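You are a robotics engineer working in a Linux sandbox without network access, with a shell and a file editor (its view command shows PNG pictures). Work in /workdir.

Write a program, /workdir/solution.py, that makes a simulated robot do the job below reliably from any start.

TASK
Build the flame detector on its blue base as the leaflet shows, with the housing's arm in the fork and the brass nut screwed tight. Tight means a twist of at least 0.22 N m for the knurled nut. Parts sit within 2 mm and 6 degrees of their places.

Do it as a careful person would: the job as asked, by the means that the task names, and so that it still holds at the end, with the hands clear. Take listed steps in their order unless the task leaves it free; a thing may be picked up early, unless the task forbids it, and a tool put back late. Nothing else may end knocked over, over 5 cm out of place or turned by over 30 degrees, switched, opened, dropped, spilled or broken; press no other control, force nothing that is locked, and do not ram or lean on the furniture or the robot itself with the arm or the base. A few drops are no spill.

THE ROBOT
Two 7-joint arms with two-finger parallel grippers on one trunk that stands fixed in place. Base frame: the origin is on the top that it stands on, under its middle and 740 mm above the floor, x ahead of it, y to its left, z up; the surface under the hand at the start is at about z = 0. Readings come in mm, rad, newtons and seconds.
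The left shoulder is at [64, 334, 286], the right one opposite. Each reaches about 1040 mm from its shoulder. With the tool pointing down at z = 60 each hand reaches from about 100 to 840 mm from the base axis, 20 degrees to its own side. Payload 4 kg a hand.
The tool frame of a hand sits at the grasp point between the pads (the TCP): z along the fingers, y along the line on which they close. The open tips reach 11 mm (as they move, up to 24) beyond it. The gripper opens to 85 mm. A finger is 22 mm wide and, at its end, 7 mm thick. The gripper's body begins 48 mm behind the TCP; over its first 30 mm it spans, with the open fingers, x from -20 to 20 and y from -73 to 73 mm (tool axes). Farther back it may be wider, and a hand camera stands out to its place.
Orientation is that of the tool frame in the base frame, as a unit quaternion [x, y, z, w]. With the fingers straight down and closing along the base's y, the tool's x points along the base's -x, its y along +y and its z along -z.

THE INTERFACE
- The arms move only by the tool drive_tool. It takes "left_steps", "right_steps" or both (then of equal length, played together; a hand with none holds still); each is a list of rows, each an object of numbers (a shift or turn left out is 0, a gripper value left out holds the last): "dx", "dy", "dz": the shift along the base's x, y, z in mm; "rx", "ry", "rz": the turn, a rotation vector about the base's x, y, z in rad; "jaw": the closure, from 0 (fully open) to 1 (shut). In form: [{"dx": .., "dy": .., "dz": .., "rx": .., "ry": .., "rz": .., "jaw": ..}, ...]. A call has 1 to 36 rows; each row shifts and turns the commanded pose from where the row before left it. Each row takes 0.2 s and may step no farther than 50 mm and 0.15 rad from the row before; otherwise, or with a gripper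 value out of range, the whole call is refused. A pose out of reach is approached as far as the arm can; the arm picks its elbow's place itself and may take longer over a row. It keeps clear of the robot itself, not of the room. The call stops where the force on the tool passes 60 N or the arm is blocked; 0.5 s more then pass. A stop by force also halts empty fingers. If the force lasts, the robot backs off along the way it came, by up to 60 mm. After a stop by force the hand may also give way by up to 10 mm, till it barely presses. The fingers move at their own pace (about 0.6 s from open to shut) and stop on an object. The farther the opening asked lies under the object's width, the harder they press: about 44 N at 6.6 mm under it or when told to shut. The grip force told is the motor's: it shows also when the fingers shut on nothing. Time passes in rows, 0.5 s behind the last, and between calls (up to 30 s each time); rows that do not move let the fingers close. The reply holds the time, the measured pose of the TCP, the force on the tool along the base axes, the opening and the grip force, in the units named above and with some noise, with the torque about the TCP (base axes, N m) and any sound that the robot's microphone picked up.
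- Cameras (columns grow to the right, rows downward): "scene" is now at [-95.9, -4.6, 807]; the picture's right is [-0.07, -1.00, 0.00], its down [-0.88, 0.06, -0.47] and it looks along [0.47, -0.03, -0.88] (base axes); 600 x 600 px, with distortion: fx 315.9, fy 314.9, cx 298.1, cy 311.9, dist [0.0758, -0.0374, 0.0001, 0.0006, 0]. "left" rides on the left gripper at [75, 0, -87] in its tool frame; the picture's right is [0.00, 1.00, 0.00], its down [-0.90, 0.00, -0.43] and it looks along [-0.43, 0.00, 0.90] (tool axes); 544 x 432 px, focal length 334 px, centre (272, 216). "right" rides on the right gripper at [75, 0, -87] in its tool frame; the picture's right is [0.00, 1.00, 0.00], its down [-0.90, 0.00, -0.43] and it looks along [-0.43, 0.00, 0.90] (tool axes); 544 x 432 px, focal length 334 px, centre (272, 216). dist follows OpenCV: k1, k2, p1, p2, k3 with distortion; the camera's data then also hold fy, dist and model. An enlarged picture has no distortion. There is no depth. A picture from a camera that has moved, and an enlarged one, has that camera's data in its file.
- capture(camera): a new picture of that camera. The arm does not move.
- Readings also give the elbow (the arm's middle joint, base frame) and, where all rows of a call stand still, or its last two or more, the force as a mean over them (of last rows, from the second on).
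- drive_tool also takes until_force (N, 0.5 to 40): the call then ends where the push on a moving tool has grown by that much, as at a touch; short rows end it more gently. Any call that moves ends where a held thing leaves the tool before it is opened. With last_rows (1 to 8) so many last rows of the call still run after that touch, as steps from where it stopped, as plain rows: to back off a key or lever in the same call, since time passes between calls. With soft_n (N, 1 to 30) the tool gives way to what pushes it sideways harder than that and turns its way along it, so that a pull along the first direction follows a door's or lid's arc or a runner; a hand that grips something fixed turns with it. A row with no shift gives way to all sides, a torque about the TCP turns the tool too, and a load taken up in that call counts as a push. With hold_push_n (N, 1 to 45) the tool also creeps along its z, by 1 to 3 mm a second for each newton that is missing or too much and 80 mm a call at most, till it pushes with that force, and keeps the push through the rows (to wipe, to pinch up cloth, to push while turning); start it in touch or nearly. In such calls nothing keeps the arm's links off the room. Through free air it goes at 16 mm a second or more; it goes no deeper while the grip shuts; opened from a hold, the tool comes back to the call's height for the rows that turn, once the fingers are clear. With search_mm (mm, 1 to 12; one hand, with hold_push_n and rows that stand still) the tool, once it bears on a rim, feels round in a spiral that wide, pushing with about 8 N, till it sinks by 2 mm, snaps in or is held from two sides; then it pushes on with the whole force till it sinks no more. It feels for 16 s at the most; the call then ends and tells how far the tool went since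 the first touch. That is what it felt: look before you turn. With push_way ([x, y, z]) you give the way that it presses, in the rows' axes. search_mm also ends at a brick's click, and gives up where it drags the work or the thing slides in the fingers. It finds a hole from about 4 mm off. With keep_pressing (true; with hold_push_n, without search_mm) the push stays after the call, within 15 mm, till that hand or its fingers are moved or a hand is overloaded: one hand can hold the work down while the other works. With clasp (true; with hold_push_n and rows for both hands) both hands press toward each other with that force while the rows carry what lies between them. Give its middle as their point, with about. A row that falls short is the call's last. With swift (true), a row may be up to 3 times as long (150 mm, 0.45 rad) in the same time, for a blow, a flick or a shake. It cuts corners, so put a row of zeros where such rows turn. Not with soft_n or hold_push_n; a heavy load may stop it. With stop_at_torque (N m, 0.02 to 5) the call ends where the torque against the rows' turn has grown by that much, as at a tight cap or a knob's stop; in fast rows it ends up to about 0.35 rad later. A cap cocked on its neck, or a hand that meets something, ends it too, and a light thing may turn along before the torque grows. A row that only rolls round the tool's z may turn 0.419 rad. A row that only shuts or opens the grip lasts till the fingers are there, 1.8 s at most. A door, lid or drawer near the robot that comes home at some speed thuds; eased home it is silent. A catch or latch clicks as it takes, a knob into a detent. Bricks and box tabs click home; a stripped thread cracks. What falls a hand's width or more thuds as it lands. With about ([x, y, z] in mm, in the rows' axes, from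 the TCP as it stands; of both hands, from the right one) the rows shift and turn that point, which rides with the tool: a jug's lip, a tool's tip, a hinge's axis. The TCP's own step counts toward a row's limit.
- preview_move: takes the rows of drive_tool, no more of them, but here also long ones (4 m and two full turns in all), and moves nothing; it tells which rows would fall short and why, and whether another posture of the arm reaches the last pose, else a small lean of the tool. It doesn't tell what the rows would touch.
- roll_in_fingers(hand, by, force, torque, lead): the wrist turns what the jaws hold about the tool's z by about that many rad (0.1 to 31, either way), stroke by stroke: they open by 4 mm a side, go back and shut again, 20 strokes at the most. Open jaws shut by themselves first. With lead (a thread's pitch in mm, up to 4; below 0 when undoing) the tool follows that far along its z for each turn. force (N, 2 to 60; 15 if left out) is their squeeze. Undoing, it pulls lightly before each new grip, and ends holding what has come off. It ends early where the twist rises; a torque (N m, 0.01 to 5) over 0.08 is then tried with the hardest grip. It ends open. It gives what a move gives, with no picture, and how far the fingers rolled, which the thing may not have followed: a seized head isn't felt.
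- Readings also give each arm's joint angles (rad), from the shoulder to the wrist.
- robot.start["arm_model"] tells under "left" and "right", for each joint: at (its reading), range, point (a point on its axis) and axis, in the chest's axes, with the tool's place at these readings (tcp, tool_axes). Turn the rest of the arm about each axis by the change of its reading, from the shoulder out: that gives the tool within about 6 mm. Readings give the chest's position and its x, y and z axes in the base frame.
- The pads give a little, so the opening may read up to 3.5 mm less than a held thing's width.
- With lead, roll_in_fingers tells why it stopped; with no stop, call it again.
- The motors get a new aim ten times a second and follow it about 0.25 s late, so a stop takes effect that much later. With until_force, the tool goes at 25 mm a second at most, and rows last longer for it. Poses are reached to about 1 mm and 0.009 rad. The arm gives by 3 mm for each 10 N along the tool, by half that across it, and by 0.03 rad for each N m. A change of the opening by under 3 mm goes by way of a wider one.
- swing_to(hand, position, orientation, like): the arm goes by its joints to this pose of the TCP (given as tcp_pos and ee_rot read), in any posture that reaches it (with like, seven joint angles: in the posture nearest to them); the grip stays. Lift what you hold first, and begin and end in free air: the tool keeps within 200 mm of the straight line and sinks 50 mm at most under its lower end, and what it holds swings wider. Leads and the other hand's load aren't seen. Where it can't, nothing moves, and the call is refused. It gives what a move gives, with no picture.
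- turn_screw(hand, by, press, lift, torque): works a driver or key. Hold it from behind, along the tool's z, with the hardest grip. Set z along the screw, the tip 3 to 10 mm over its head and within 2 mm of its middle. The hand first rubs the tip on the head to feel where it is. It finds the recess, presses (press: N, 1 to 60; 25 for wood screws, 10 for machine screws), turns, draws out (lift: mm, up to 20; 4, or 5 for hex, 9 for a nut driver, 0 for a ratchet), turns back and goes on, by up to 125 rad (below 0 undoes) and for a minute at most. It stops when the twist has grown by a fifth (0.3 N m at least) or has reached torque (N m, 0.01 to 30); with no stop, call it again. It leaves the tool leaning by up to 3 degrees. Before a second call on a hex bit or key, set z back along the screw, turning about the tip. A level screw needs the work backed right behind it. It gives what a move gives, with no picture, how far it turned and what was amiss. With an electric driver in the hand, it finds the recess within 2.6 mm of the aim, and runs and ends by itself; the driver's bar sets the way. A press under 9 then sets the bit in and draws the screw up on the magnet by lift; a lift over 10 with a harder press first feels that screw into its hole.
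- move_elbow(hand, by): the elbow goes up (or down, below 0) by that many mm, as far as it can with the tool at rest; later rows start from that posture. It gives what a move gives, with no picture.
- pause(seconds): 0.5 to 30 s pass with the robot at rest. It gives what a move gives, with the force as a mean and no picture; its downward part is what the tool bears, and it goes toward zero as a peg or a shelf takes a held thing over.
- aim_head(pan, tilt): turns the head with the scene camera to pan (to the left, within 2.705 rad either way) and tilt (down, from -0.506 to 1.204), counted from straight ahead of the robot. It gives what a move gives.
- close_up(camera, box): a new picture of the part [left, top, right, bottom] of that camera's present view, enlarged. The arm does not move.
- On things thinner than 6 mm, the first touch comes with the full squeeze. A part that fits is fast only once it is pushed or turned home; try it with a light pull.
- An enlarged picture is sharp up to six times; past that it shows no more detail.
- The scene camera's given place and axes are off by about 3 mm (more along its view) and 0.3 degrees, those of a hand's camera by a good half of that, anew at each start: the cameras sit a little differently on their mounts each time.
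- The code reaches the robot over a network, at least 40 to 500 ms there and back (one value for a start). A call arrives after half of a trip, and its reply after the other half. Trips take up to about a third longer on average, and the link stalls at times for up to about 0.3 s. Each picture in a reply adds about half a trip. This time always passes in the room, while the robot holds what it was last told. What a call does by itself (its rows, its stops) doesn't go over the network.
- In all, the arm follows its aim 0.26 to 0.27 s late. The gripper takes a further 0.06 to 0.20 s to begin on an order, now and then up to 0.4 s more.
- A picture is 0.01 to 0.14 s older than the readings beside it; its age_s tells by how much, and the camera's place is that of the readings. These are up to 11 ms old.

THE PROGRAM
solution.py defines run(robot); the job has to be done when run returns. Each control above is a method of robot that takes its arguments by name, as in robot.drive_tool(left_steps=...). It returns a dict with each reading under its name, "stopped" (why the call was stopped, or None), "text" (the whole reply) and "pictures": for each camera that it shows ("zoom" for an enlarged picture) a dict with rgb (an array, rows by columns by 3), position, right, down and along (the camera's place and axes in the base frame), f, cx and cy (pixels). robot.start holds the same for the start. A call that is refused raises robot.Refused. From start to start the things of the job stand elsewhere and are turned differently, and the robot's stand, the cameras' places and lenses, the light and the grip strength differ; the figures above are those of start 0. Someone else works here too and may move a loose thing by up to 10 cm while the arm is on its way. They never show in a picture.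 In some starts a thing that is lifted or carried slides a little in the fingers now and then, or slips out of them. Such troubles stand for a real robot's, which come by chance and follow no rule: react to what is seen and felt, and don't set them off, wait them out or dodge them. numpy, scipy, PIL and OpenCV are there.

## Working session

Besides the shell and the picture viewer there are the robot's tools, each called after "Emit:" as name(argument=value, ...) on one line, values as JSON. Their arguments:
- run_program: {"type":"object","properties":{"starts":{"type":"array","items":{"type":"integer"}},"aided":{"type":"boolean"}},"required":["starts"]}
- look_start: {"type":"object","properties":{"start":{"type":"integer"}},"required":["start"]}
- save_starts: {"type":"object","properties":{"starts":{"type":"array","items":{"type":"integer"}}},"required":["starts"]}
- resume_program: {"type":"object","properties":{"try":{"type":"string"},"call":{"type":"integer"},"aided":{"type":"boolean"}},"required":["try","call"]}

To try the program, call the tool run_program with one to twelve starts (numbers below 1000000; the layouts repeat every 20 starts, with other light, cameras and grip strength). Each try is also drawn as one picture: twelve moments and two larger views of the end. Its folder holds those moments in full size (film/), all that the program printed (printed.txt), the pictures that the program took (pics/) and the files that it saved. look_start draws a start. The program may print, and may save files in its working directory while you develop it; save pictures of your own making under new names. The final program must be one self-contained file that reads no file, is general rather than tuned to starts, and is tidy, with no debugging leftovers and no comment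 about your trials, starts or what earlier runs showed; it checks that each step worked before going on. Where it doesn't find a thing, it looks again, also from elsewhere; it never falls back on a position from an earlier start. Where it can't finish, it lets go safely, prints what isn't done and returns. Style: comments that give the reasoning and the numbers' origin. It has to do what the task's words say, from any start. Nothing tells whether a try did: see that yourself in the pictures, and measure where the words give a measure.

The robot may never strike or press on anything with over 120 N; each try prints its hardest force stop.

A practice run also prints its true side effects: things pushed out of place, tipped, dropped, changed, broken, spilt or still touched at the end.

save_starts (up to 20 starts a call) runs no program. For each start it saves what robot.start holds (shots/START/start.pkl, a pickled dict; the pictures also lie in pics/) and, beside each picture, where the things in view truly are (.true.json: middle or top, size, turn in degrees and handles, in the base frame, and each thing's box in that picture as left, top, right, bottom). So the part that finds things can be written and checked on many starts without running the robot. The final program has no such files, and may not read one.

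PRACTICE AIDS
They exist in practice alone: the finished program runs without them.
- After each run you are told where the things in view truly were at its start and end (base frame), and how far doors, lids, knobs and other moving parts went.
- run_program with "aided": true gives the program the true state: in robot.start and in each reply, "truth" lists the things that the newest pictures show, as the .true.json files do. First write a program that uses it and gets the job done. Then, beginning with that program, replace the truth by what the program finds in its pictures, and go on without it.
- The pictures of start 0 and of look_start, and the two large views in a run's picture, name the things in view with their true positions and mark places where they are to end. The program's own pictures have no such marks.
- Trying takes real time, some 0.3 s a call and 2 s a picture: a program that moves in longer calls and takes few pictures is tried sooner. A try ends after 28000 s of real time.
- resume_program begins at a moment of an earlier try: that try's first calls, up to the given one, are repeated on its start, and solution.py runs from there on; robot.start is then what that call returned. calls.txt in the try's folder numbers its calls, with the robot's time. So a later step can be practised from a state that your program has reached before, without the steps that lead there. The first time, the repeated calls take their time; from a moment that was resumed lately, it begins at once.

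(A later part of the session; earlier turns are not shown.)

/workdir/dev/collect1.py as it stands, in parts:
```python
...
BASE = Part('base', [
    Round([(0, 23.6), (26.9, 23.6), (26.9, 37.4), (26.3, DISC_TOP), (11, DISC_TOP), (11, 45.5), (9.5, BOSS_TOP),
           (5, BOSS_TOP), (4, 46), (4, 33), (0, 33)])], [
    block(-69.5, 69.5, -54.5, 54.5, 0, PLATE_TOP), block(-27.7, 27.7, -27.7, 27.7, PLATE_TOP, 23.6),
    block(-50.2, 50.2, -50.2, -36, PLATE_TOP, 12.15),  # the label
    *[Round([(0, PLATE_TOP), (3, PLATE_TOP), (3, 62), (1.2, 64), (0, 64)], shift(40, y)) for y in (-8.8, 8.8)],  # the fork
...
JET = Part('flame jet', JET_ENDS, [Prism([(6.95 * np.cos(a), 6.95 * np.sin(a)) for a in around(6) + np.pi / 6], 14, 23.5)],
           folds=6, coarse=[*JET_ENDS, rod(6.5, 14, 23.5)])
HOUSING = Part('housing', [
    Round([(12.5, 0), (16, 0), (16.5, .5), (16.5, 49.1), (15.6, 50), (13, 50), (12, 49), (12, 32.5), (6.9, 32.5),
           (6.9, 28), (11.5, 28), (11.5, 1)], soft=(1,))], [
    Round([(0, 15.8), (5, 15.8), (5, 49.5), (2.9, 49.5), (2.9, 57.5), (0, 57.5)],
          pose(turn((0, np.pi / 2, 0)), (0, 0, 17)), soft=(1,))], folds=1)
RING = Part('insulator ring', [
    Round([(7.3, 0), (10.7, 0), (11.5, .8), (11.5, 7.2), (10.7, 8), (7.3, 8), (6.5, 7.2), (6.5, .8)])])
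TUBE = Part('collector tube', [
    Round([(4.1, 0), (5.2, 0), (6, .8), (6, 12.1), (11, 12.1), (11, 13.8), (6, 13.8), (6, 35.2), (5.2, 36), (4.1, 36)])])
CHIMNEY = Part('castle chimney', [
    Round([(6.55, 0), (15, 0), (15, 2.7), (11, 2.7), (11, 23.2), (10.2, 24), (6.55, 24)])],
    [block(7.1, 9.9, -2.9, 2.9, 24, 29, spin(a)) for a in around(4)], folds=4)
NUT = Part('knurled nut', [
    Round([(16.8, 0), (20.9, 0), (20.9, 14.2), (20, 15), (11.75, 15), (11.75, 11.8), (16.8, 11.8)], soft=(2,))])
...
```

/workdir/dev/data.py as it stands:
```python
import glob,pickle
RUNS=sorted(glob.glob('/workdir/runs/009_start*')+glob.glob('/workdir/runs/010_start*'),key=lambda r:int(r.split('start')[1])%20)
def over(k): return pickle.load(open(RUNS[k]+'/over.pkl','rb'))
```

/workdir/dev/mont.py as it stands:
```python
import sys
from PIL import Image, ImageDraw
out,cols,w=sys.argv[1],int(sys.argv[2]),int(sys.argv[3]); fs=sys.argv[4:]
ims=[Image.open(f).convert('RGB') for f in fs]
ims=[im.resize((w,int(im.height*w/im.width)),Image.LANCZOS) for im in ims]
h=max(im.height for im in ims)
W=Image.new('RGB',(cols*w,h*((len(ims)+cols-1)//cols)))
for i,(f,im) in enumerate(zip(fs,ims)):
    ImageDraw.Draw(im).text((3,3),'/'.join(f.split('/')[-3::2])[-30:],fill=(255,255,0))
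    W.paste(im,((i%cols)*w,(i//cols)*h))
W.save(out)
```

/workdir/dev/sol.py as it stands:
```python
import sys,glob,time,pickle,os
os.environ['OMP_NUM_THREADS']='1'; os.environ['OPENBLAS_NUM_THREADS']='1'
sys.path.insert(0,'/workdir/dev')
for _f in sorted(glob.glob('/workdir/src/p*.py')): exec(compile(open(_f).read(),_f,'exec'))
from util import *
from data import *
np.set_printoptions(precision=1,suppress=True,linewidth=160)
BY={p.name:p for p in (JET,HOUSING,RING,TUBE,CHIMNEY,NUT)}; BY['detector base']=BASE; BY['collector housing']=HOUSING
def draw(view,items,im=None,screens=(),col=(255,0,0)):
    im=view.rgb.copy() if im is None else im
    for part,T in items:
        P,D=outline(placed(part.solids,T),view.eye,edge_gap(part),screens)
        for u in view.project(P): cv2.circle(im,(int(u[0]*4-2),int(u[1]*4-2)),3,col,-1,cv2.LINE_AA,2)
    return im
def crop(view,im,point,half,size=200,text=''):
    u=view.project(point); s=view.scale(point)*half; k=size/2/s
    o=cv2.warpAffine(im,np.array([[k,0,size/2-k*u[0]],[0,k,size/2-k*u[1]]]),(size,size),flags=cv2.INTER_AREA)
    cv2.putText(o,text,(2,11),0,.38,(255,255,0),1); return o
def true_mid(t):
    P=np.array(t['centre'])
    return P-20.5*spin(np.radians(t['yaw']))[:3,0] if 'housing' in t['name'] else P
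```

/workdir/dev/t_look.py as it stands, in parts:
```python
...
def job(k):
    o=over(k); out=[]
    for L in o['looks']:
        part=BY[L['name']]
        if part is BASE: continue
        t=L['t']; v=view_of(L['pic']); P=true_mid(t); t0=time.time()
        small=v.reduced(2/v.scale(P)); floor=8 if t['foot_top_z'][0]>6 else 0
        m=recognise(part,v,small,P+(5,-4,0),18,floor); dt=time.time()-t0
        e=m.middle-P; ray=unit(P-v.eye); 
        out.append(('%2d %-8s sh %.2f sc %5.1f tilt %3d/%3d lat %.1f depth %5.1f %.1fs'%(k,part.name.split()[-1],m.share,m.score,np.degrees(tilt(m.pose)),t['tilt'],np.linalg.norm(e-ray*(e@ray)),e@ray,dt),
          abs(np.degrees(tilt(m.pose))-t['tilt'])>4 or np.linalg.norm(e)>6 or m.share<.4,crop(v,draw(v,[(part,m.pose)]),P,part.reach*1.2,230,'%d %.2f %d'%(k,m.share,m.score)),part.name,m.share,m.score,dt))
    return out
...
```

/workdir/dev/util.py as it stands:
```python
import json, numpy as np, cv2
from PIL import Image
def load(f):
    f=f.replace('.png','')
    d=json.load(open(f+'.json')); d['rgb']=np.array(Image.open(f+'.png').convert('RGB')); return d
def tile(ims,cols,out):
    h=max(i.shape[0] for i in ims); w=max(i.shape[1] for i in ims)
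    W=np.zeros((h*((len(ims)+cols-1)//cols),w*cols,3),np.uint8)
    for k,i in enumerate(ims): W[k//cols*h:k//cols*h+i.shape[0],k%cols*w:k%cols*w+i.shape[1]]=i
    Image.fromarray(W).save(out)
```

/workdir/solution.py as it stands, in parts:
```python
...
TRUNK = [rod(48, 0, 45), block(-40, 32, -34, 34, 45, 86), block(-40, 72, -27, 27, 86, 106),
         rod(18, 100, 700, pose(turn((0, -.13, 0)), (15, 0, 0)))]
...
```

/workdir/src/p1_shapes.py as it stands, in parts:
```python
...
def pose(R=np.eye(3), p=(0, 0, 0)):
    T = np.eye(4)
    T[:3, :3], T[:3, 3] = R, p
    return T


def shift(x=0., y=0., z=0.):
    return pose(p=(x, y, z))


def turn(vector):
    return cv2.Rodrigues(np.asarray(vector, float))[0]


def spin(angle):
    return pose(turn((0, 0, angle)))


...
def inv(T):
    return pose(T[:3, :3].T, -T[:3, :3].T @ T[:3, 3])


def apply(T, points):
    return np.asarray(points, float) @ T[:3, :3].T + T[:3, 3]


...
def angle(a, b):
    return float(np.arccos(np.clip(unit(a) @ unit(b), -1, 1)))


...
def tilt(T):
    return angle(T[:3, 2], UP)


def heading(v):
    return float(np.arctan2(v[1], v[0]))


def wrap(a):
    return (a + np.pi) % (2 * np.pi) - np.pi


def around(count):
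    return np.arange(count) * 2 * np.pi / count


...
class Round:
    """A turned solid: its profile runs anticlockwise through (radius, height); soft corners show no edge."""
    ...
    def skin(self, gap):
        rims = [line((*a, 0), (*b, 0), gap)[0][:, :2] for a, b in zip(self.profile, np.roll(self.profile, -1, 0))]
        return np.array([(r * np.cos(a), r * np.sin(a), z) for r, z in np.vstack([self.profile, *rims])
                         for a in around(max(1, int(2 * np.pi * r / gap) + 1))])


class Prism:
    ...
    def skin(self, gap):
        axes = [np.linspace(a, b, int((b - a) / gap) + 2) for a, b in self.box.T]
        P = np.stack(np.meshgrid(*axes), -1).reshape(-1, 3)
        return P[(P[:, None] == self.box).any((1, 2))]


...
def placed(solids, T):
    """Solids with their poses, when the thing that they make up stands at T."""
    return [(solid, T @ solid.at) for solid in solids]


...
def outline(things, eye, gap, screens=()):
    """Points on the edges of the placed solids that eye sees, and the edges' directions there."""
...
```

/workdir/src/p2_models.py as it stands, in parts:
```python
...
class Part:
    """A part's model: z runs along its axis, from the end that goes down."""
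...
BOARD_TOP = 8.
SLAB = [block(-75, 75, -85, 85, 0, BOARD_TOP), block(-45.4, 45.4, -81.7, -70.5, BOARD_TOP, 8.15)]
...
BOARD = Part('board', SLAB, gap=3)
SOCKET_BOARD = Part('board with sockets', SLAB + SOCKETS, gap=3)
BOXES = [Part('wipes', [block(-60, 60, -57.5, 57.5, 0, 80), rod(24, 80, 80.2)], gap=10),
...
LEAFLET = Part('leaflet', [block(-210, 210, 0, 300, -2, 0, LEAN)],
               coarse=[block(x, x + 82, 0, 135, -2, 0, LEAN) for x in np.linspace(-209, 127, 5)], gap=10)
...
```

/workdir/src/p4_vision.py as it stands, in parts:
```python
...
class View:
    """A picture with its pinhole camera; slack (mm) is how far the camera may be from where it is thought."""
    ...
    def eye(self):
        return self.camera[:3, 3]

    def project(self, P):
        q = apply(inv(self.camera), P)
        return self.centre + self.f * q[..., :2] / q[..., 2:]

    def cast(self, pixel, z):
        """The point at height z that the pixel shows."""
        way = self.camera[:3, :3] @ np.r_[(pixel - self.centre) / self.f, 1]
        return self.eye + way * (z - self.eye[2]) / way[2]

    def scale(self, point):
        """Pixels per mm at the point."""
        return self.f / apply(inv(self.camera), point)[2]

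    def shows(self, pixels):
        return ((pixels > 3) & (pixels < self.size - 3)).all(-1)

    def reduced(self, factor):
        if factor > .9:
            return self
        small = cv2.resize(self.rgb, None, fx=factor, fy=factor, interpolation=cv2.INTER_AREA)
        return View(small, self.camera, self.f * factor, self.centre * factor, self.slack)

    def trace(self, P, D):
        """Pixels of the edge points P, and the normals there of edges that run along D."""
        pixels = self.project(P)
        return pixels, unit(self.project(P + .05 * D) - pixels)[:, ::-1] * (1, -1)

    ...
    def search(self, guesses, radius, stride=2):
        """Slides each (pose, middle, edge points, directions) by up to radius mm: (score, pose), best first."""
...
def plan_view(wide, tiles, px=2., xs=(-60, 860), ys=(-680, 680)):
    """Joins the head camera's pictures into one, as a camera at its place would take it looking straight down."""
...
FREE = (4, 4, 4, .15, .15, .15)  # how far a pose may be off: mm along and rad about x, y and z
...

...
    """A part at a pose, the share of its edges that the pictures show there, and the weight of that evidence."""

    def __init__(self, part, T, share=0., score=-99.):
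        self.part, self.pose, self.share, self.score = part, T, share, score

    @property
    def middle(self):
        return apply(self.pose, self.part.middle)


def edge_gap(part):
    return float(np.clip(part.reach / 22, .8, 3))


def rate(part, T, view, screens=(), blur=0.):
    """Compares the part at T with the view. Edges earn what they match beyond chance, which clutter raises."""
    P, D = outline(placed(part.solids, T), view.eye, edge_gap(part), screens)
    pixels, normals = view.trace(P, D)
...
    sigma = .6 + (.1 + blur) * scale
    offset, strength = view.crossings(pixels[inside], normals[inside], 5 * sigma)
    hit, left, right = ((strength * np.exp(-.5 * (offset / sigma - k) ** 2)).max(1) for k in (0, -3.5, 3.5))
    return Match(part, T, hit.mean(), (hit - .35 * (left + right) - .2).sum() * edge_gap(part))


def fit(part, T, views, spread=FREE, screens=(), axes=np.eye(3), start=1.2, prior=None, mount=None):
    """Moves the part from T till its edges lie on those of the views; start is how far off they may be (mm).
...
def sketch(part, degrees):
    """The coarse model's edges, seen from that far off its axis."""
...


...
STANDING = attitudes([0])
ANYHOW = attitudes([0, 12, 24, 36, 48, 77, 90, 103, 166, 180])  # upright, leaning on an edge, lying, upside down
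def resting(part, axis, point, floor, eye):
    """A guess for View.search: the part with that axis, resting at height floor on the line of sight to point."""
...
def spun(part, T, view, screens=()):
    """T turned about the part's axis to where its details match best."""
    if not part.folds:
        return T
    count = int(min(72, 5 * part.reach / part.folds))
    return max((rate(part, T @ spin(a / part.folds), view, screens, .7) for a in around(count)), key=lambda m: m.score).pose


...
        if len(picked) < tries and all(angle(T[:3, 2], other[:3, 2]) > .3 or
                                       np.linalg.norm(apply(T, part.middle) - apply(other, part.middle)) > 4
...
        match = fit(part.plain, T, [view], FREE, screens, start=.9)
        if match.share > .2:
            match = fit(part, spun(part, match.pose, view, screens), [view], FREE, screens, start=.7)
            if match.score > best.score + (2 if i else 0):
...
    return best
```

View /workdir/m.png

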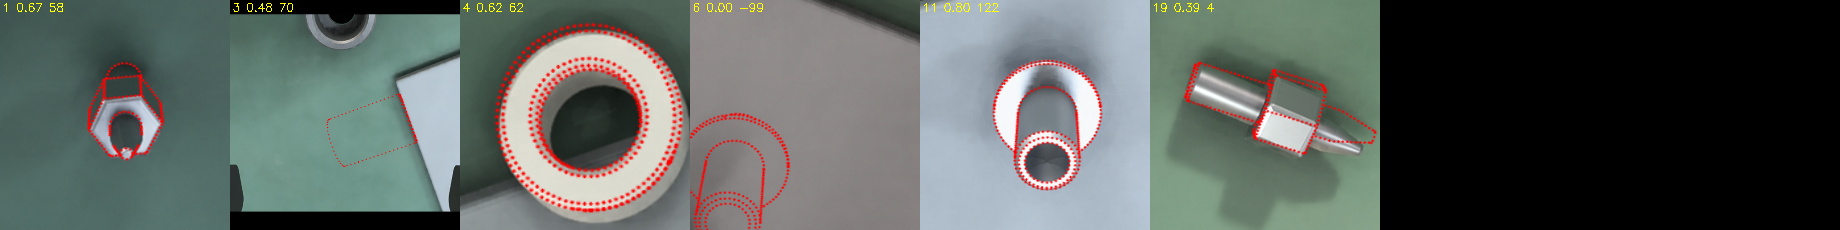

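```bash
cd /workdir; python3 - <<'E'
s=open('src/p4_vision.py').read()
a=s.index("def recognise(")
s=s[:a]+'''def recognise(part, view, small, point, radius, floor, axes=ANYHOW, screens=(), tries=3):
    """The best match of the part within radius of point; small is the view at about 2 pixels per mm."""
    if part is RING:  # alike at both ends
        axes = [a for a in axes if a[2] > -.01]
    found = small.search([resting(part, a, point, floor, view.eye) for a in axes], radius)
    picked = [next(T for _, T in found if abs(T[2, 2] - axes[0][2]) < 1e-6)]  # the first attitude is the likeliest
    for _, T in found[:40]:
        if len(picked) < tries and all(angle(T[:3, 2], other[:3, 2]) > .15 or
                                       np.linalg.norm(apply(T, part.middle) - apply(other, part.middle)) > 3
                                       for other in picked):
            picked.append(T)
    best = Match(part, picked[0])
    for i, T in enumerate(picked):
        match = fit(part.plain, T, [view], FREE, screens, start=.8)
        if part.plain is not part and match.share > .2:
            match = fit(part, spun(part, match.pose, view, screens), [view], FREE, screens, start=.6)
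        if match.part is part and match.score > best.score + (2 if i else 0):
            best = match
        if best.share > SURE:
            break
    return best
'''
s=s.replace('''

class Match:''','''
SURE, SEEN = .66, .5  # shares of its edges that a rightly placed model usually shows, and shows at least


class Match:''')
s=s.replace("return Match(part, T, hit.mean(), (hit","return Match(part, T, hit.sum() / max(len(hit), .8 * len(P)), (hit")
s=s.replace('''    def trace(self''','''    def cropped(self, point, half):
        """The square that reaches half (mm) to each side of the point."""
        low, high = (np.clip(self.project(point) + k * half * self.scale(point), 0, self.size).astype(int) for k in (-1, 1))
        return View(self.rgb[low[1]:high[1], low[0]:high[0]], self.camera, self.f, self.centre - low, self.slack)

    def trace(self''')
open('src/p4_vision.py','w').write(s)
E
cat > src/p5_survey.py <<'E'


# ---------------------------------------------------------------- the survey of the table

TABLE = (-20, 620, -520, 520)  # the stretch in x and y that is searched for parts


def spot_large(part, plan, yaws, count=1):
    """The best matches of a large thing that stands on the table, turned by one of the yaws."""
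    P, D = outline(placed(part.coarse if part is LEAFLET else part.solids, np.eye(4)), np.array([0, -100, 2e3]), 6)
    guesses = [(shift(x, y) @ spin(yaw), P.mean(0), P, D)
               for x in range(100, 701, 100) for y in range(-500, 501, 100) for yaw in yaws]
    coarse, fine = plan
    matches = []
    for _, T in coarse.search(guesses, 52, stride=1):
        if all(np.linalg.norm(T[:2, 3] - m.pose[:2, 3]) > 100 for m in matches):
            starts = [T, T @ spin(np.pi)] if part is BASE else [T]
            matches.append(max((fit(part, S, [fine], (8, 8, .1, 1e-4, 1e-4, .1), start=2.5) for S in starts),
                               key=lambda m: m.score))
        if len(matches) > count:
            break
    return sorted(matches, key=lambda m: -m.score)[:count]


def spot_fixtures(plan):
    """The base, and the leaflet, boxes and boards; these last face the robot, give or take 25 degrees."""
    views = plan.reduced(1 / 6), plan.reduced(.5)
    facing = np.radians(np.arange(-115, -64, 5))
    base = spot_large(BASE, views, around(72)[:36])[0]
    others = [spot_large(part, views, facing)[0] for part in (LEAFLET, *BOXES)]
    for board in spot_large(BOARD, views, facing, 2):
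        others.append(max(board, rate(SOCKET_BOARD, board.pose, views[1]), key=lambda m: m.score))
    return base, others


def floor_at(point, fixtures):
    """The height of what lies under the point."""
    for thing in fixtures:
        if thing.part in (BOARD, SOCKET_BOARD, BASE):
            low, high = thing.part.solids[thing.part is BASE].box
            if (np.abs(apply(inv(thing.pose), point)[:2]) < high[:2]).all():
                return thing.pose[2, 3] + high[2]
    return 0.


def spot_blobs(plan, fixtures):
    """Places with edges that run all ways and that the fixtures do not explain, the clearest first."""
    view = plan.reduced(.5)
    strength, direction = view.crests
    x0, x1, y0, y1 = TABLE
    free = cv2.fillPoly(np.zeros(strength.shape, np.uint8),
                        [view.project([(x0, y0, 0), (x1, y0, 0), (x1, y1, 0), (x0, y1, 0)]).astype(np.int32)], 1)
    solids = placed(TRUNK, np.eye(4)) + [s for thing in fixtures for s in placed(thing.part.solids, thing.pose)]
    for solid, T in solids:
        hull = cv2.convexHull(view.project(apply(T, solid.skin(25))).astype(np.int32))
        cv2.polylines(free, [hull], True, 0, 4)
        if not 7 < np.ptp(solid.box[:, 2]) < 13 or isinstance(solid, Round):  # only plates may carry parts
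            cv2.fillConvexPoly(free, hull, 0)
    for pixel in view.project(outline(solids, view.eye, 2)[0]).astype(int):
        cv2.circle(free, pixel.tolist(), 2, 0, -1)
    ways = [cv2.GaussianBlur(strength * free * np.maximum(np.cos(2 * (direction - np.float32(way))), 0), (0, 0), 7)
            for way in around(8)[:4]]
    blob = np.min(ways, 0) + .3 * np.sort(ways, 0)[1]
    v, u = np.nonzero((blob == cv2.dilate(blob, np.ones((21, 21)))) & (blob > .004))
    return [view.cast(np.array([u[i], v[i]]) + .5, 12) for i in np.argsort(-blob[v, u])[:24]]


def spot_parts(plan, fixtures, parts):
    """Likely places of these parts, the likeliest first. Where matches overlap, the better one stands."""
    matches = []
    for point in spot_blobs(plan, fixtures):
        view = plan.cropped(point, 95)
        matches += [recognise(part, view, view, point, 12 + part.reach / 3, floor_at(point, fixtures), tries=2)
                    for part in parts]
    kept = []
    for match in sorted(matches, key=lambda m: -m.score):
        if match.score > 10 and not any(overlap(match, other, plan) for other in kept):
            kept.append(match)
    return kept


def overlap(a, b, view):
    """Whether most of match a lies, in the view, inside the outline of match b."""
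    hull = cv2.convexHull(view.project(apply(b.pose, b.part.plain.skin)).astype(np.float32))
    pixels = view.project(apply(a.pose, a.part.plain.skin[::7]))
    return np.mean([cv2.pointPolygonTest(hull, pixel.tolist(), False) >= 0 for pixel in pixels]) > .45
E
cat > dev/t_survey.py <<'E'
exec(open('/workdir/dev/sol.py').read())
from multiprocessing import Pool
cv2.setNumThreads(1)
def job(k):
    o=over(k); t0=time.time(); plan=plan_view(o['wide'],o['tiles']); t1=time.time()
    base,others=spot_fixtures(plan); t2=time.time(); fx=[base]+others
    blobs=spot_blobs(plan,fx); ms=spot_parts(plan,fx,(JET,HOUSING,RING,TUBE,CHIMNEY,NUT)); t3=time.time()
    tb=[t for t in o['things'] if t['name']=='detector base'][0]
    s='%2d t %.0f %.0f %.0f base err %.0f %.0f shares %s blobs %d'%(k,t1-t0,t2-t1,t3-t2,np.linalg.norm(base.pose[:2,3]-tb['centre'][:2]),np.degrees(wrap(heading(base.pose[:3,0])-np.radians(tb['yaw']))),' '.join('%.2f'%m.share for m in fx),len(blobs))
    used=set(); good=[]
    for t in o['things']:
        part=BY.get(t['name'])
        if part is None or part is BASE: continue
        P=true_mid(t); c=[m for m in ms if m.part is part and np.linalg.norm((m.middle-P)[:2])<10]
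        if not c: s+='\n   MISS %s at %s blob %.0f'%(part.name,P,min(np.linalg.norm((b-P)[:2]) for b in blobs))
        else:
            used.add(id(c[0])); good.append((part.name,c[0].share,c[0].score))
            if abs(np.degrees(tilt(c[0].pose))-t['tilt'])>12: s+='\n   tilt %s %d/%d'%(part.name,np.degrees(tilt(c[0].pose)),t['tilt'])
    f=[m for m in ms if id(m) not in used]
    if f: s+='\n   false '+', '.join('%s %.2f %d (%d %d)'%(m.part.name.split()[-1],m.share,m.score,*m.middle[:2]) for m in f[:3])
    im=draw(plan,[(m.part,m.pose) for m in fx],col=(255,255,0)); im=draw(plan,[(m.part,m.pose) for m in ms],im)
    for b in blobs: cv2.circle(im,plan.project(b).astype(int).tolist(),40,(0,255,255),2)
    Image.fromarray(cv2.resize(im,None,fx=.5,fy=.5,interpolation=cv2.INTER_AREA)).save('/tmp/s%d.png'%k)
    return s,good
ks=[int(a) for a in sys.argv[1:]] or range(20)
R=Pool(2).map(job,ks,1)
for s,_ in R: print(s)
G=sum((g for _,g in R),[])
for n in sorted({g[0] for g in G}): print(n,'share',np.percentile([r[1] for r in G if r[0]==n],[0,10,50,100])*100,'score',np.percentile([r[2] for r in G if r[0]==n],[0,10,50,100]))
E
sed -i 's/P+(5,-4,0),18,floor)/P+(5,-4,0),18,floor,tries=8)/' dev/t_look.py; python3 dev/t_look.py | head -8; time python3 dev/t_survey.py 1 8 16 19
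```

```text
 1 jet      sh 0.67 sc  58.0 tilt   0/  0 lat 2.0 depth   7.2 0.1s
 3 housing  sh 0.48 sc  70.6 tilt  88/  0 lat 20.2 depth  13.3 0.6s
 6 tube     sh 0.22 sc -10.4 tilt  74/  0 lat 14.3 depth   3.4 0.2s
11 tube     sh 0.80 sc 122.8 tilt   0/  0 lat 2.9 depth   5.3 0.1s
castle chimney share [73.5 74.4 78.3 81.2] score [191.5 194.4 206.3 238.5] t 0.4
collector tube share [21.6 68.4 80.3 84.8] score [-10.4 113.  123.1 133.3] t 0.1
flame jet share [58.1 65.3 69.7 80.5] score [47.1 49.5 58.4 75.3] t 0.2
housing share [47.5 59.3 68.3 72.3] score [ 70.6 170.5 224.9 259.3] t 0.9
 1 t 1 2 30 base err 7 -0 shares 0.60 0.27 0.75 0.81 0.61 0.57 blobs 24
   false nut 0.73 174 (117 -198), nut 0.73 168 (121 343), chimney 0.53 110 (418 202)
 8 t 1 2 30 base err 4 0 shares 0.72 0.43 0.67 0.76 0.47 0.48 blobs 24
   MISS flame jet at [39. 69. 18.] blob 177
   MISS insulator ring at [86. 33.  4.] blob 170
   MISS insulator ring at [ 424. -248.    4.] blob 235
   false chimney 0.56 121 (378 152), housing 0.55 71 (613 157), housing 0.48 69 (157 176)
16 t 1 2 34 base err 5 1 shares 0.59 0.40 0.58 0.67 0.67 0.50 blobs 24
   MISS knurled nut at [295.  63.   8.] blob 57
   false chimney 0.58 166 (412 11), chimney 0.57 132 (521 11), chimney 0.53 120 (417 95)
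19 t 1 2 32 base err 6 0 shares 0.66 0.15 0.59 0.70 0.61 0.58 blobs 24
   false nut 0.66 133 (7 314), nut 0.47 77 (21 353), chimney 0.48 62 (479 243)
castle chimney share [63.7 64.6 66.8 68.3] score [152.4 155.4 163.7 200.4]
collector tube share [55.9 59.9 71.5 79.2] score [ 84.3  89.3 104.  121.2]
flame jet share [52.2 53.6 59.4 75.8] score [39.5 40.6 45.  85.3]
housing share [53.6 54.  55.4 65.3] score [139.9 143.  157.7 203.9]
insulator ring share [59.3 59.3 60.5 64.7] score [ 87.8  87.8  91.  103.8]
knurled nut share [60.2 63.  74.  74.3] score [ 99.9 108.3 141.8 160. ]
real	1m12.656s
user	2m21.232s
sys	0m1.149s
```

```bash
cd /workdir; python3 dev/mont.py m.png 2 950 /tmp/s1.png /tmp/s8.png /tmp/s16.png /tmp/s19.png
```

```text
(no output)
```

View /workdir/m.png

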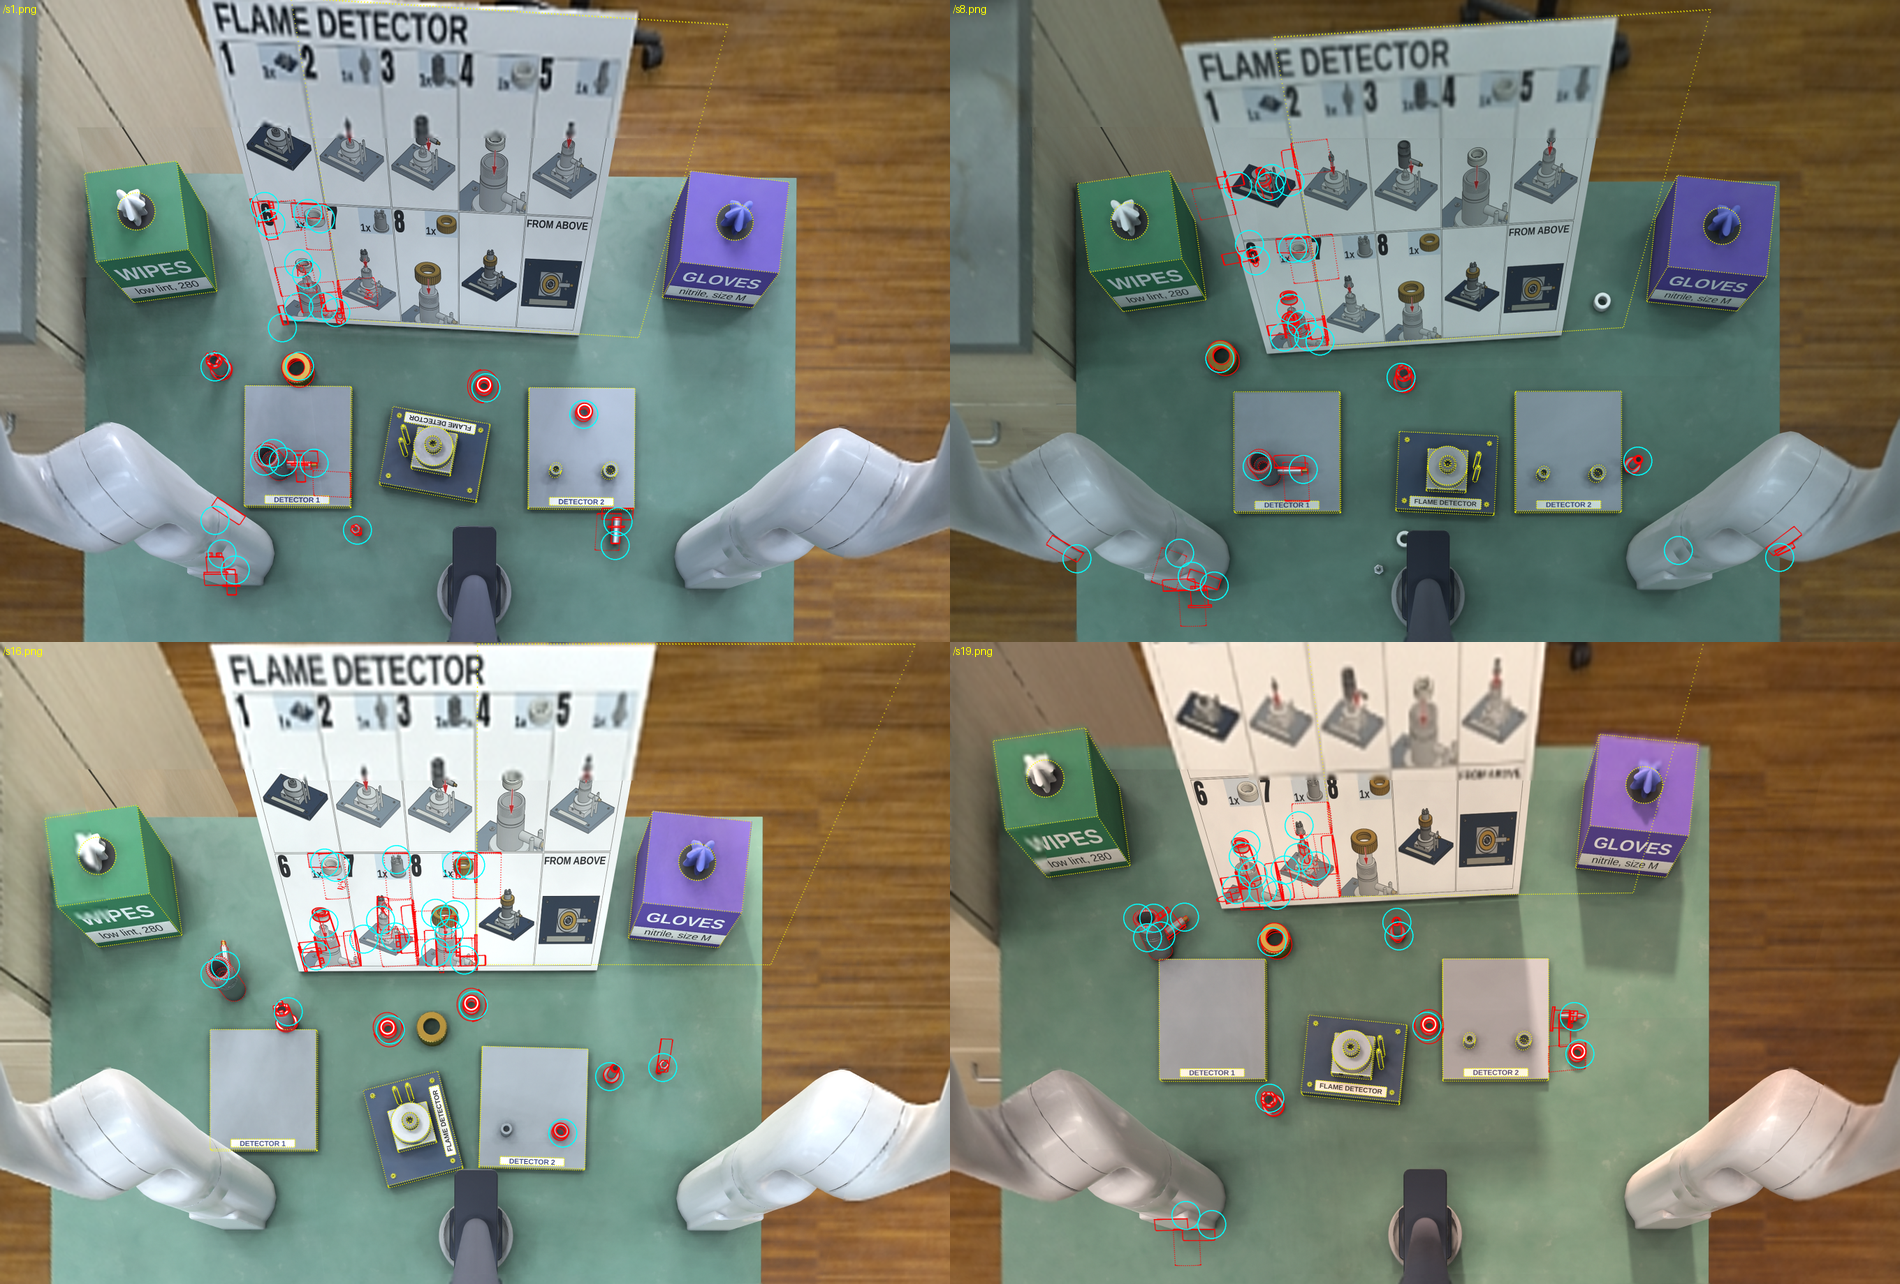

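```bash
cd /workdir; python3 - <<'E'
s=open('src/p4_vision.py').read()
s=s.replace('''def rate(part''','''def thinned(points, cell):
    """Indices of one point in each cell, so that edges that lie behind each other count once."""
    return np.unique(np.floor(points / cell) @ (1, 1e4), return_index=True)[1]


def rate(part''')
s=s.replace('''    inside = view.shows(pixels)
    if inside.sum() < 12:
        return Match(part, T)
    scale = view.scale(apply(T, part.middle))
''','''    scale = view.scale(apply(T, part.middle))
    kept = thinned(pixels, .8 * edge_gap(part) * scale)
    inside = kept[view.shows(pixels[kept])]
    if len(inside) < 12:
        return Match(part, T)
''')
s=s.replace("max(len(hit), .8 * len(P))","max(len(hit), .8 * len(kept))")
s=s.replace('''    eye = part.middle + 400 * np.array([np.sin(np.radians(degrees)), 0, np.cos(np.radians(degrees))])
    return outline(placed(part.coarse, np.eye(4)), eye, 1.5)
''','''    R = turn((0, np.radians(degrees), 0))
    P, D = outline(placed(part.coarse, np.eye(4)), part.middle + 400 * R[:, 2], 1.5)
    kept = thinned(P @ R[:, :2], 1.3)
    return P[kept], D[kept]
''')
s=s.replace("        if part.plain is not part and match.share > .2:","        if part.plain is not part and match.share > .33:")
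open('src/p4_vision.py','w').write(s)
s=open('src/p5_survey.py').read()
s=s.replace("""            starts = [T, T @ spin(np.pi)] if part is BASE else [T]
""","""            starts = {BASE: [T, T @ spin(np.pi)],  # the plate looks alike both ways, and so do the leaflet's panels
                      LEAFLET: [T @ shift(82 * k) for k in range(-3, 4)]}.get(part, [T])
""")
s=s.replace("""    for board in spot_large(BOARD, views, facing, 2):
        others.append(max(board, rate(SOCKET_BOARD, board.pose, views[1]), key=lambda m: m.score))
    return base, others
""","""    boards = spot_large(BOARD, views, facing, 2)
    max(boards, key=lambda b: rate(SOCKETS, b.pose, plan.cropped(b.middle, 130), blur=.8).score).part = SOCKET_BOARD
    return base, others + boards
""")
a=s.index("def spot_parts"); b=s.index("def overlap")
s=s[:a]+'''def spot_parts(plan, fixtures, parts):
    """Likely places of these parts, the likeliest first. Where matches overlap, the better one stands."""
    matches, screens = [], placed(TRUNK, np.eye(4))
    for point in spot_blobs(plan, fixtures):
        view, floor = plan.cropped(point, 95), floor_at(point, fixtures)
        for axes in STANDING, ANYHOW:
            if not any(m.share > .58 and covers(m, plan, [point]) for m in matches):
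                matches += [recognise(part, view, view, point, 12 + part.reach / 3, floor, axes, screens, 2)
                            for part in parts]
    kept = []
    for match in sorted(matches, key=lambda m: -m.score * m.share):
        skin = apply(match.pose, match.part.plain.skin[::7])
        if match.score > 10 and not any(covers(other, plan, skin) for other in kept):
            kept.append(match)
    return kept


def covers(match, view, points):
    """Whether the match's outline in the view holds a good share of the points."""
    hull = cv2.convexHull(view.project(apply(match.pose, match.part.skin)).astype(np.float32))
    return np.mean([cv2.pointPolygonTest(hull, p.tolist(), True) > -4 for p in view.project(points)]) > .45
'''
open('src/p5_survey.py','w').write(s)
s=open('src/p2_models.py').read()
s=s.replace("""SOCKETS = [Round([(a, BOARD_TOP), (b, BOARD_TOP), (b, z), (a, z)], shift(x, -34.3))
           for x, a, b, z in ((-38, 4.3, 8, 22), (38.4, 6.4, 10.2, 20.5))]""","""SOCKETS = Part('sockets', [Round([(a, BOARD_TOP), (b, BOARD_TOP), (b, z), (a, z)], shift(x, -34.3))
                           for x, a, b, z in ((-38, 4.3, 8, 22), (38.4, 6.4, 10.2, 20.5))])""").replace("SLAB + SOCKETS,","SLAB + SOCKETS.solids,")
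open('src/p2_models.py','w').write(s)
E
python3 dev/t_look.py | head -12; time python3 dev/t_survey.py
```

```text
 1 jet      sh 0.72 sc  48.0 tilt   0/  0 lat 2.0 depth   7.2 0.1s
 3 housing  sh 0.00 sc -99.0 tilt   0/  0 lat 19.1 depth  -2.4 0.3s
 6 tube     sh 0.28 sc  -8.6 tilt  74/  0 lat 21.6 depth  -0.5 0.2s
11 tube     sh 0.78 sc  95.8 tilt   0/  0 lat 2.9 depth   5.3 0.1s
castle chimney share [74.  75.6 79.3 83.4] score [133.1 145.7 161.4 173.5] t 0.4
collector tube share [28.5 69.9 78.6 84. ] score [ -8.6  86.8  97.4 109.9] t 0.1
flame jet share [63.8 67.9 73.9 83.8] score [32.7 40.  46.1 51.9] t 0.2
housing share [ 0.  59.2 68.5 72.8] score [-99.  124.4 168.5 212.2] t 0.9
insulator ring share [67.7 74.5 82.  87.2] score [ 86.2 104.  120.  130.3] t 0.1
knurled nut share [70.3 76.  83.2 88.1] score [119.2 123.6 159.  174.4] t 0.1
 0 t 1 2 20 base err 3 0 shares 0.62 0.53 0.64 0.72 0.60 0.58 blobs 24
   false nut 0.46 31 (2 -317), nut 0.45 29 (4 322), nut 0.42 21 (17 -344)
 1 t 1 3 22 base err 7 -0 shares 0.62 0.39 0.77 0.82 0.69 0.59 blobs 24
   false nut 0.51 39 (119 -347), ring 0.49 40 (181 -190), nut 0.50 39 (121 343)
 2 t 1 2 14 base err 7 0 shares 0.68 0.69 0.65 0.83 0.58 0.33 blobs 24
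   false nut 0.44 43 (183 217), nut 0.43 38 (183 262), nut 0.44 30 (22 -348)
 3 t 1 2 14 base err 5 0 shares 0.67 0.58 0.55 0.62 0.42 0.41 blobs 24
   false nut 0.49 42 (202 427), nut 0.49 42 (427 454), nut 0.46 28 (18 346)
 4 t 1 2 13 base err 4 -0 shares 0.71 0.59 0.66 0.68 0.55 0.54 blobs 24
   false nut 0.56 47 (443 417), nut 0.39 22 (230 434), nut 0.36 18 (21 -352)
 5 t 1 2 16 base err 4 -0 shares 0.72 0.32 0.63 0.70 0.52 0.47 blobs 24
   MISS knurled nut at [162.  46.   8.] blob 77
   false ring 0.64 48 (557 -184), nut 0.53 47 (419 509), nut 0.42 36 (500 -126)
 6 t 1 2 23 base err 10 0 shares 0.72 0.41 0.56 0.64 0.59 0.43 blobs 24
   MISS flame jet at [ 265. -161.   18.] blob 12
   MISS housing at [228.  175.5  33. ] blob 9
   MISS insulator ring at [113. -54.   4.] blob 191
   MISS collector tube at [ 278. -193.   26.] blob 13
   MISS insulator ring at [ 351. -140.    4.] blob 15
   MISS knurled nut at [425. 204.   8.] blob 15
   false nut 0.78 162 (420 193), ring 0.64 91 (348 -150), housing 0.52 99 (224 165)
 7 t 1 3 21 base err 5 1 shares 0.69 0.68 0.73 0.76 0.46 0.51 blobs 24
   MISS collector tube at [ 296. -273.    9.] blob 15
   false nut 0.45 33 (482 -444), jet 0.44 20 (295 -272), nut 0.37 19 (29 355)
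 8 t 1 2 19 base err 4 0 shares 0.72 0.50 0.67 0.77 0.43 0.41 blobs 24
   MISS flame jet at [39. 69. 18.] blob 177
   MISS insulator ring at [86. 33.  4.] blob 143
   false nut 0.51 46 (345 507), housing 0.38 33 (24 -514), nut 0.43 28 (49 412)
 9 t 1 2 13 base err 6 1 shares 0.70 0.53 0.55 0.59 0.52 0.42 blobs 24
   false nut 0.43 29 (0 313), nut 0.41 24 (39 398), ring 0.47 18 (267 446)
10 t 1 3 20 base err 6 -0 shares 0.64 0.54 0.68 0.68 0.54 0.50 blobs 24
   false nut 0.69 23 (159 88), housing 0.51 18 (159 78), housing 0.35 22 (455 -272)
11 t 1 3 23 base err 3 0 shares 0.67 0.42 0.70 0.68 0.47 0.44 blobs 24
   MISS insulator ring at [95. 84.  4.] blob 100
   false housing 0.51 42 (201 18), nut 0.49 40 (118 344), nut 0.46 33 (5 315)
12 t 1 2 15 base err 5 0 shares 0.69 0.54 0.70 0.73 0.59 0.52 blobs 24
   false nut 0.47 31 (4 320), nut 0.41 21 (19 358), nut 0.39 17 (19 -338)
13 t 1 2 16 base err 3 0 shares 0.67 0.64 0.59 0.65 0.44 0.41 blobs 24
   MISS housing at [147.6 -33.5  25. ] blob 52
   false nut 0.54 46 (112 -338), nut 0.54 42 (420 505), nut 0.49 35 (18 -311)
14 t 1 2 13 base err 8 -0 shares 0.69 0.46 0.71 0.71 0.65 0.53 blobs 24
   MISS insulator ring at [ 152. -123.    4.] blob 6
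   false tube 0.60 54 (153 -117), nut 0.42 25 (24 -347), nut 0.36 22 (208 438)
15 t 1 2 19 base err 7 0 shares 0.66 0.63 0.66 0.79 0.60 0.47 blobs 24
   false nut 0.64 70 (403 473), nut 0.51 38 (18 -319), nut 0.48 32 (20 307)
16 t 1 2 21 base err 5 1 shares 0.60 0.64 0.59 0.66 0.67 0.50 blobs 24
   false ring 0.57 54 (154 -120), nut 0.49 35 (115 338), housing 0.44 34 (402 215)
17 t 1 3 15 base err 4 0 shares 0.65 0.58 0.71 0.75 0.61 0.54 blobs 24
   false nut 0.50 41 (117 342), nut 0.43 26 (22 -352), nut 0.42 27 (5 313)
18 t 1 2 21 base err 4 0 shares 0.65 0.55 0.58 0.59 0.39 0.40 blobs 24
   MISS housing at [74.7 97.5 25. ] blob 181
   MISS insulator ring at [ 121. -121.   10.] blob 46
   false ring 0.50 47 (173 -184), nut 0.51 44 (112 347), nut 0.46 38 (212 -23)
19 t 1 2 15 base err 6 0 shares 0.66 0.49 0.60 0.70 0.63 0.57 blobs 24
   false housing 0.58 70 (506 -98), nut 0.54 46 (120 -345), nut 0.52 41 (7 310)
castle chimney share [54.9 62.8 68.7 72.6] score [ 90.7 126.2 138.  160.3]
collector tube share [49.8 56.3 67.6 77.9] score [30.9 49.9 82.1 94.2]
flame jet share [56.1 61.6 70.5 80.3] score [34.5 36.3 58.6 82.2]
housing share [50.4 54.  58.9 64.6] score [ 96.6 114.2 143.7 186.5]
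insulator ring share [54.4 56.8 60.5 70.2] score [ 45.6  64.8  79.5 104.5]
knurled nut share [57.1 60.9 71.8 98.9] score [ 16.5  85.3 141.3 162.7]
real	3m40.467s
user	7m11.785s
sys	0m4.877s
```

```bash
cd /workdir; python3 dev/mont.py m.png 2 950 /tmp/s5.png /tmp/s8.png /tmp/s13.png /tmp/s18.png
```

```text
(no output)
```

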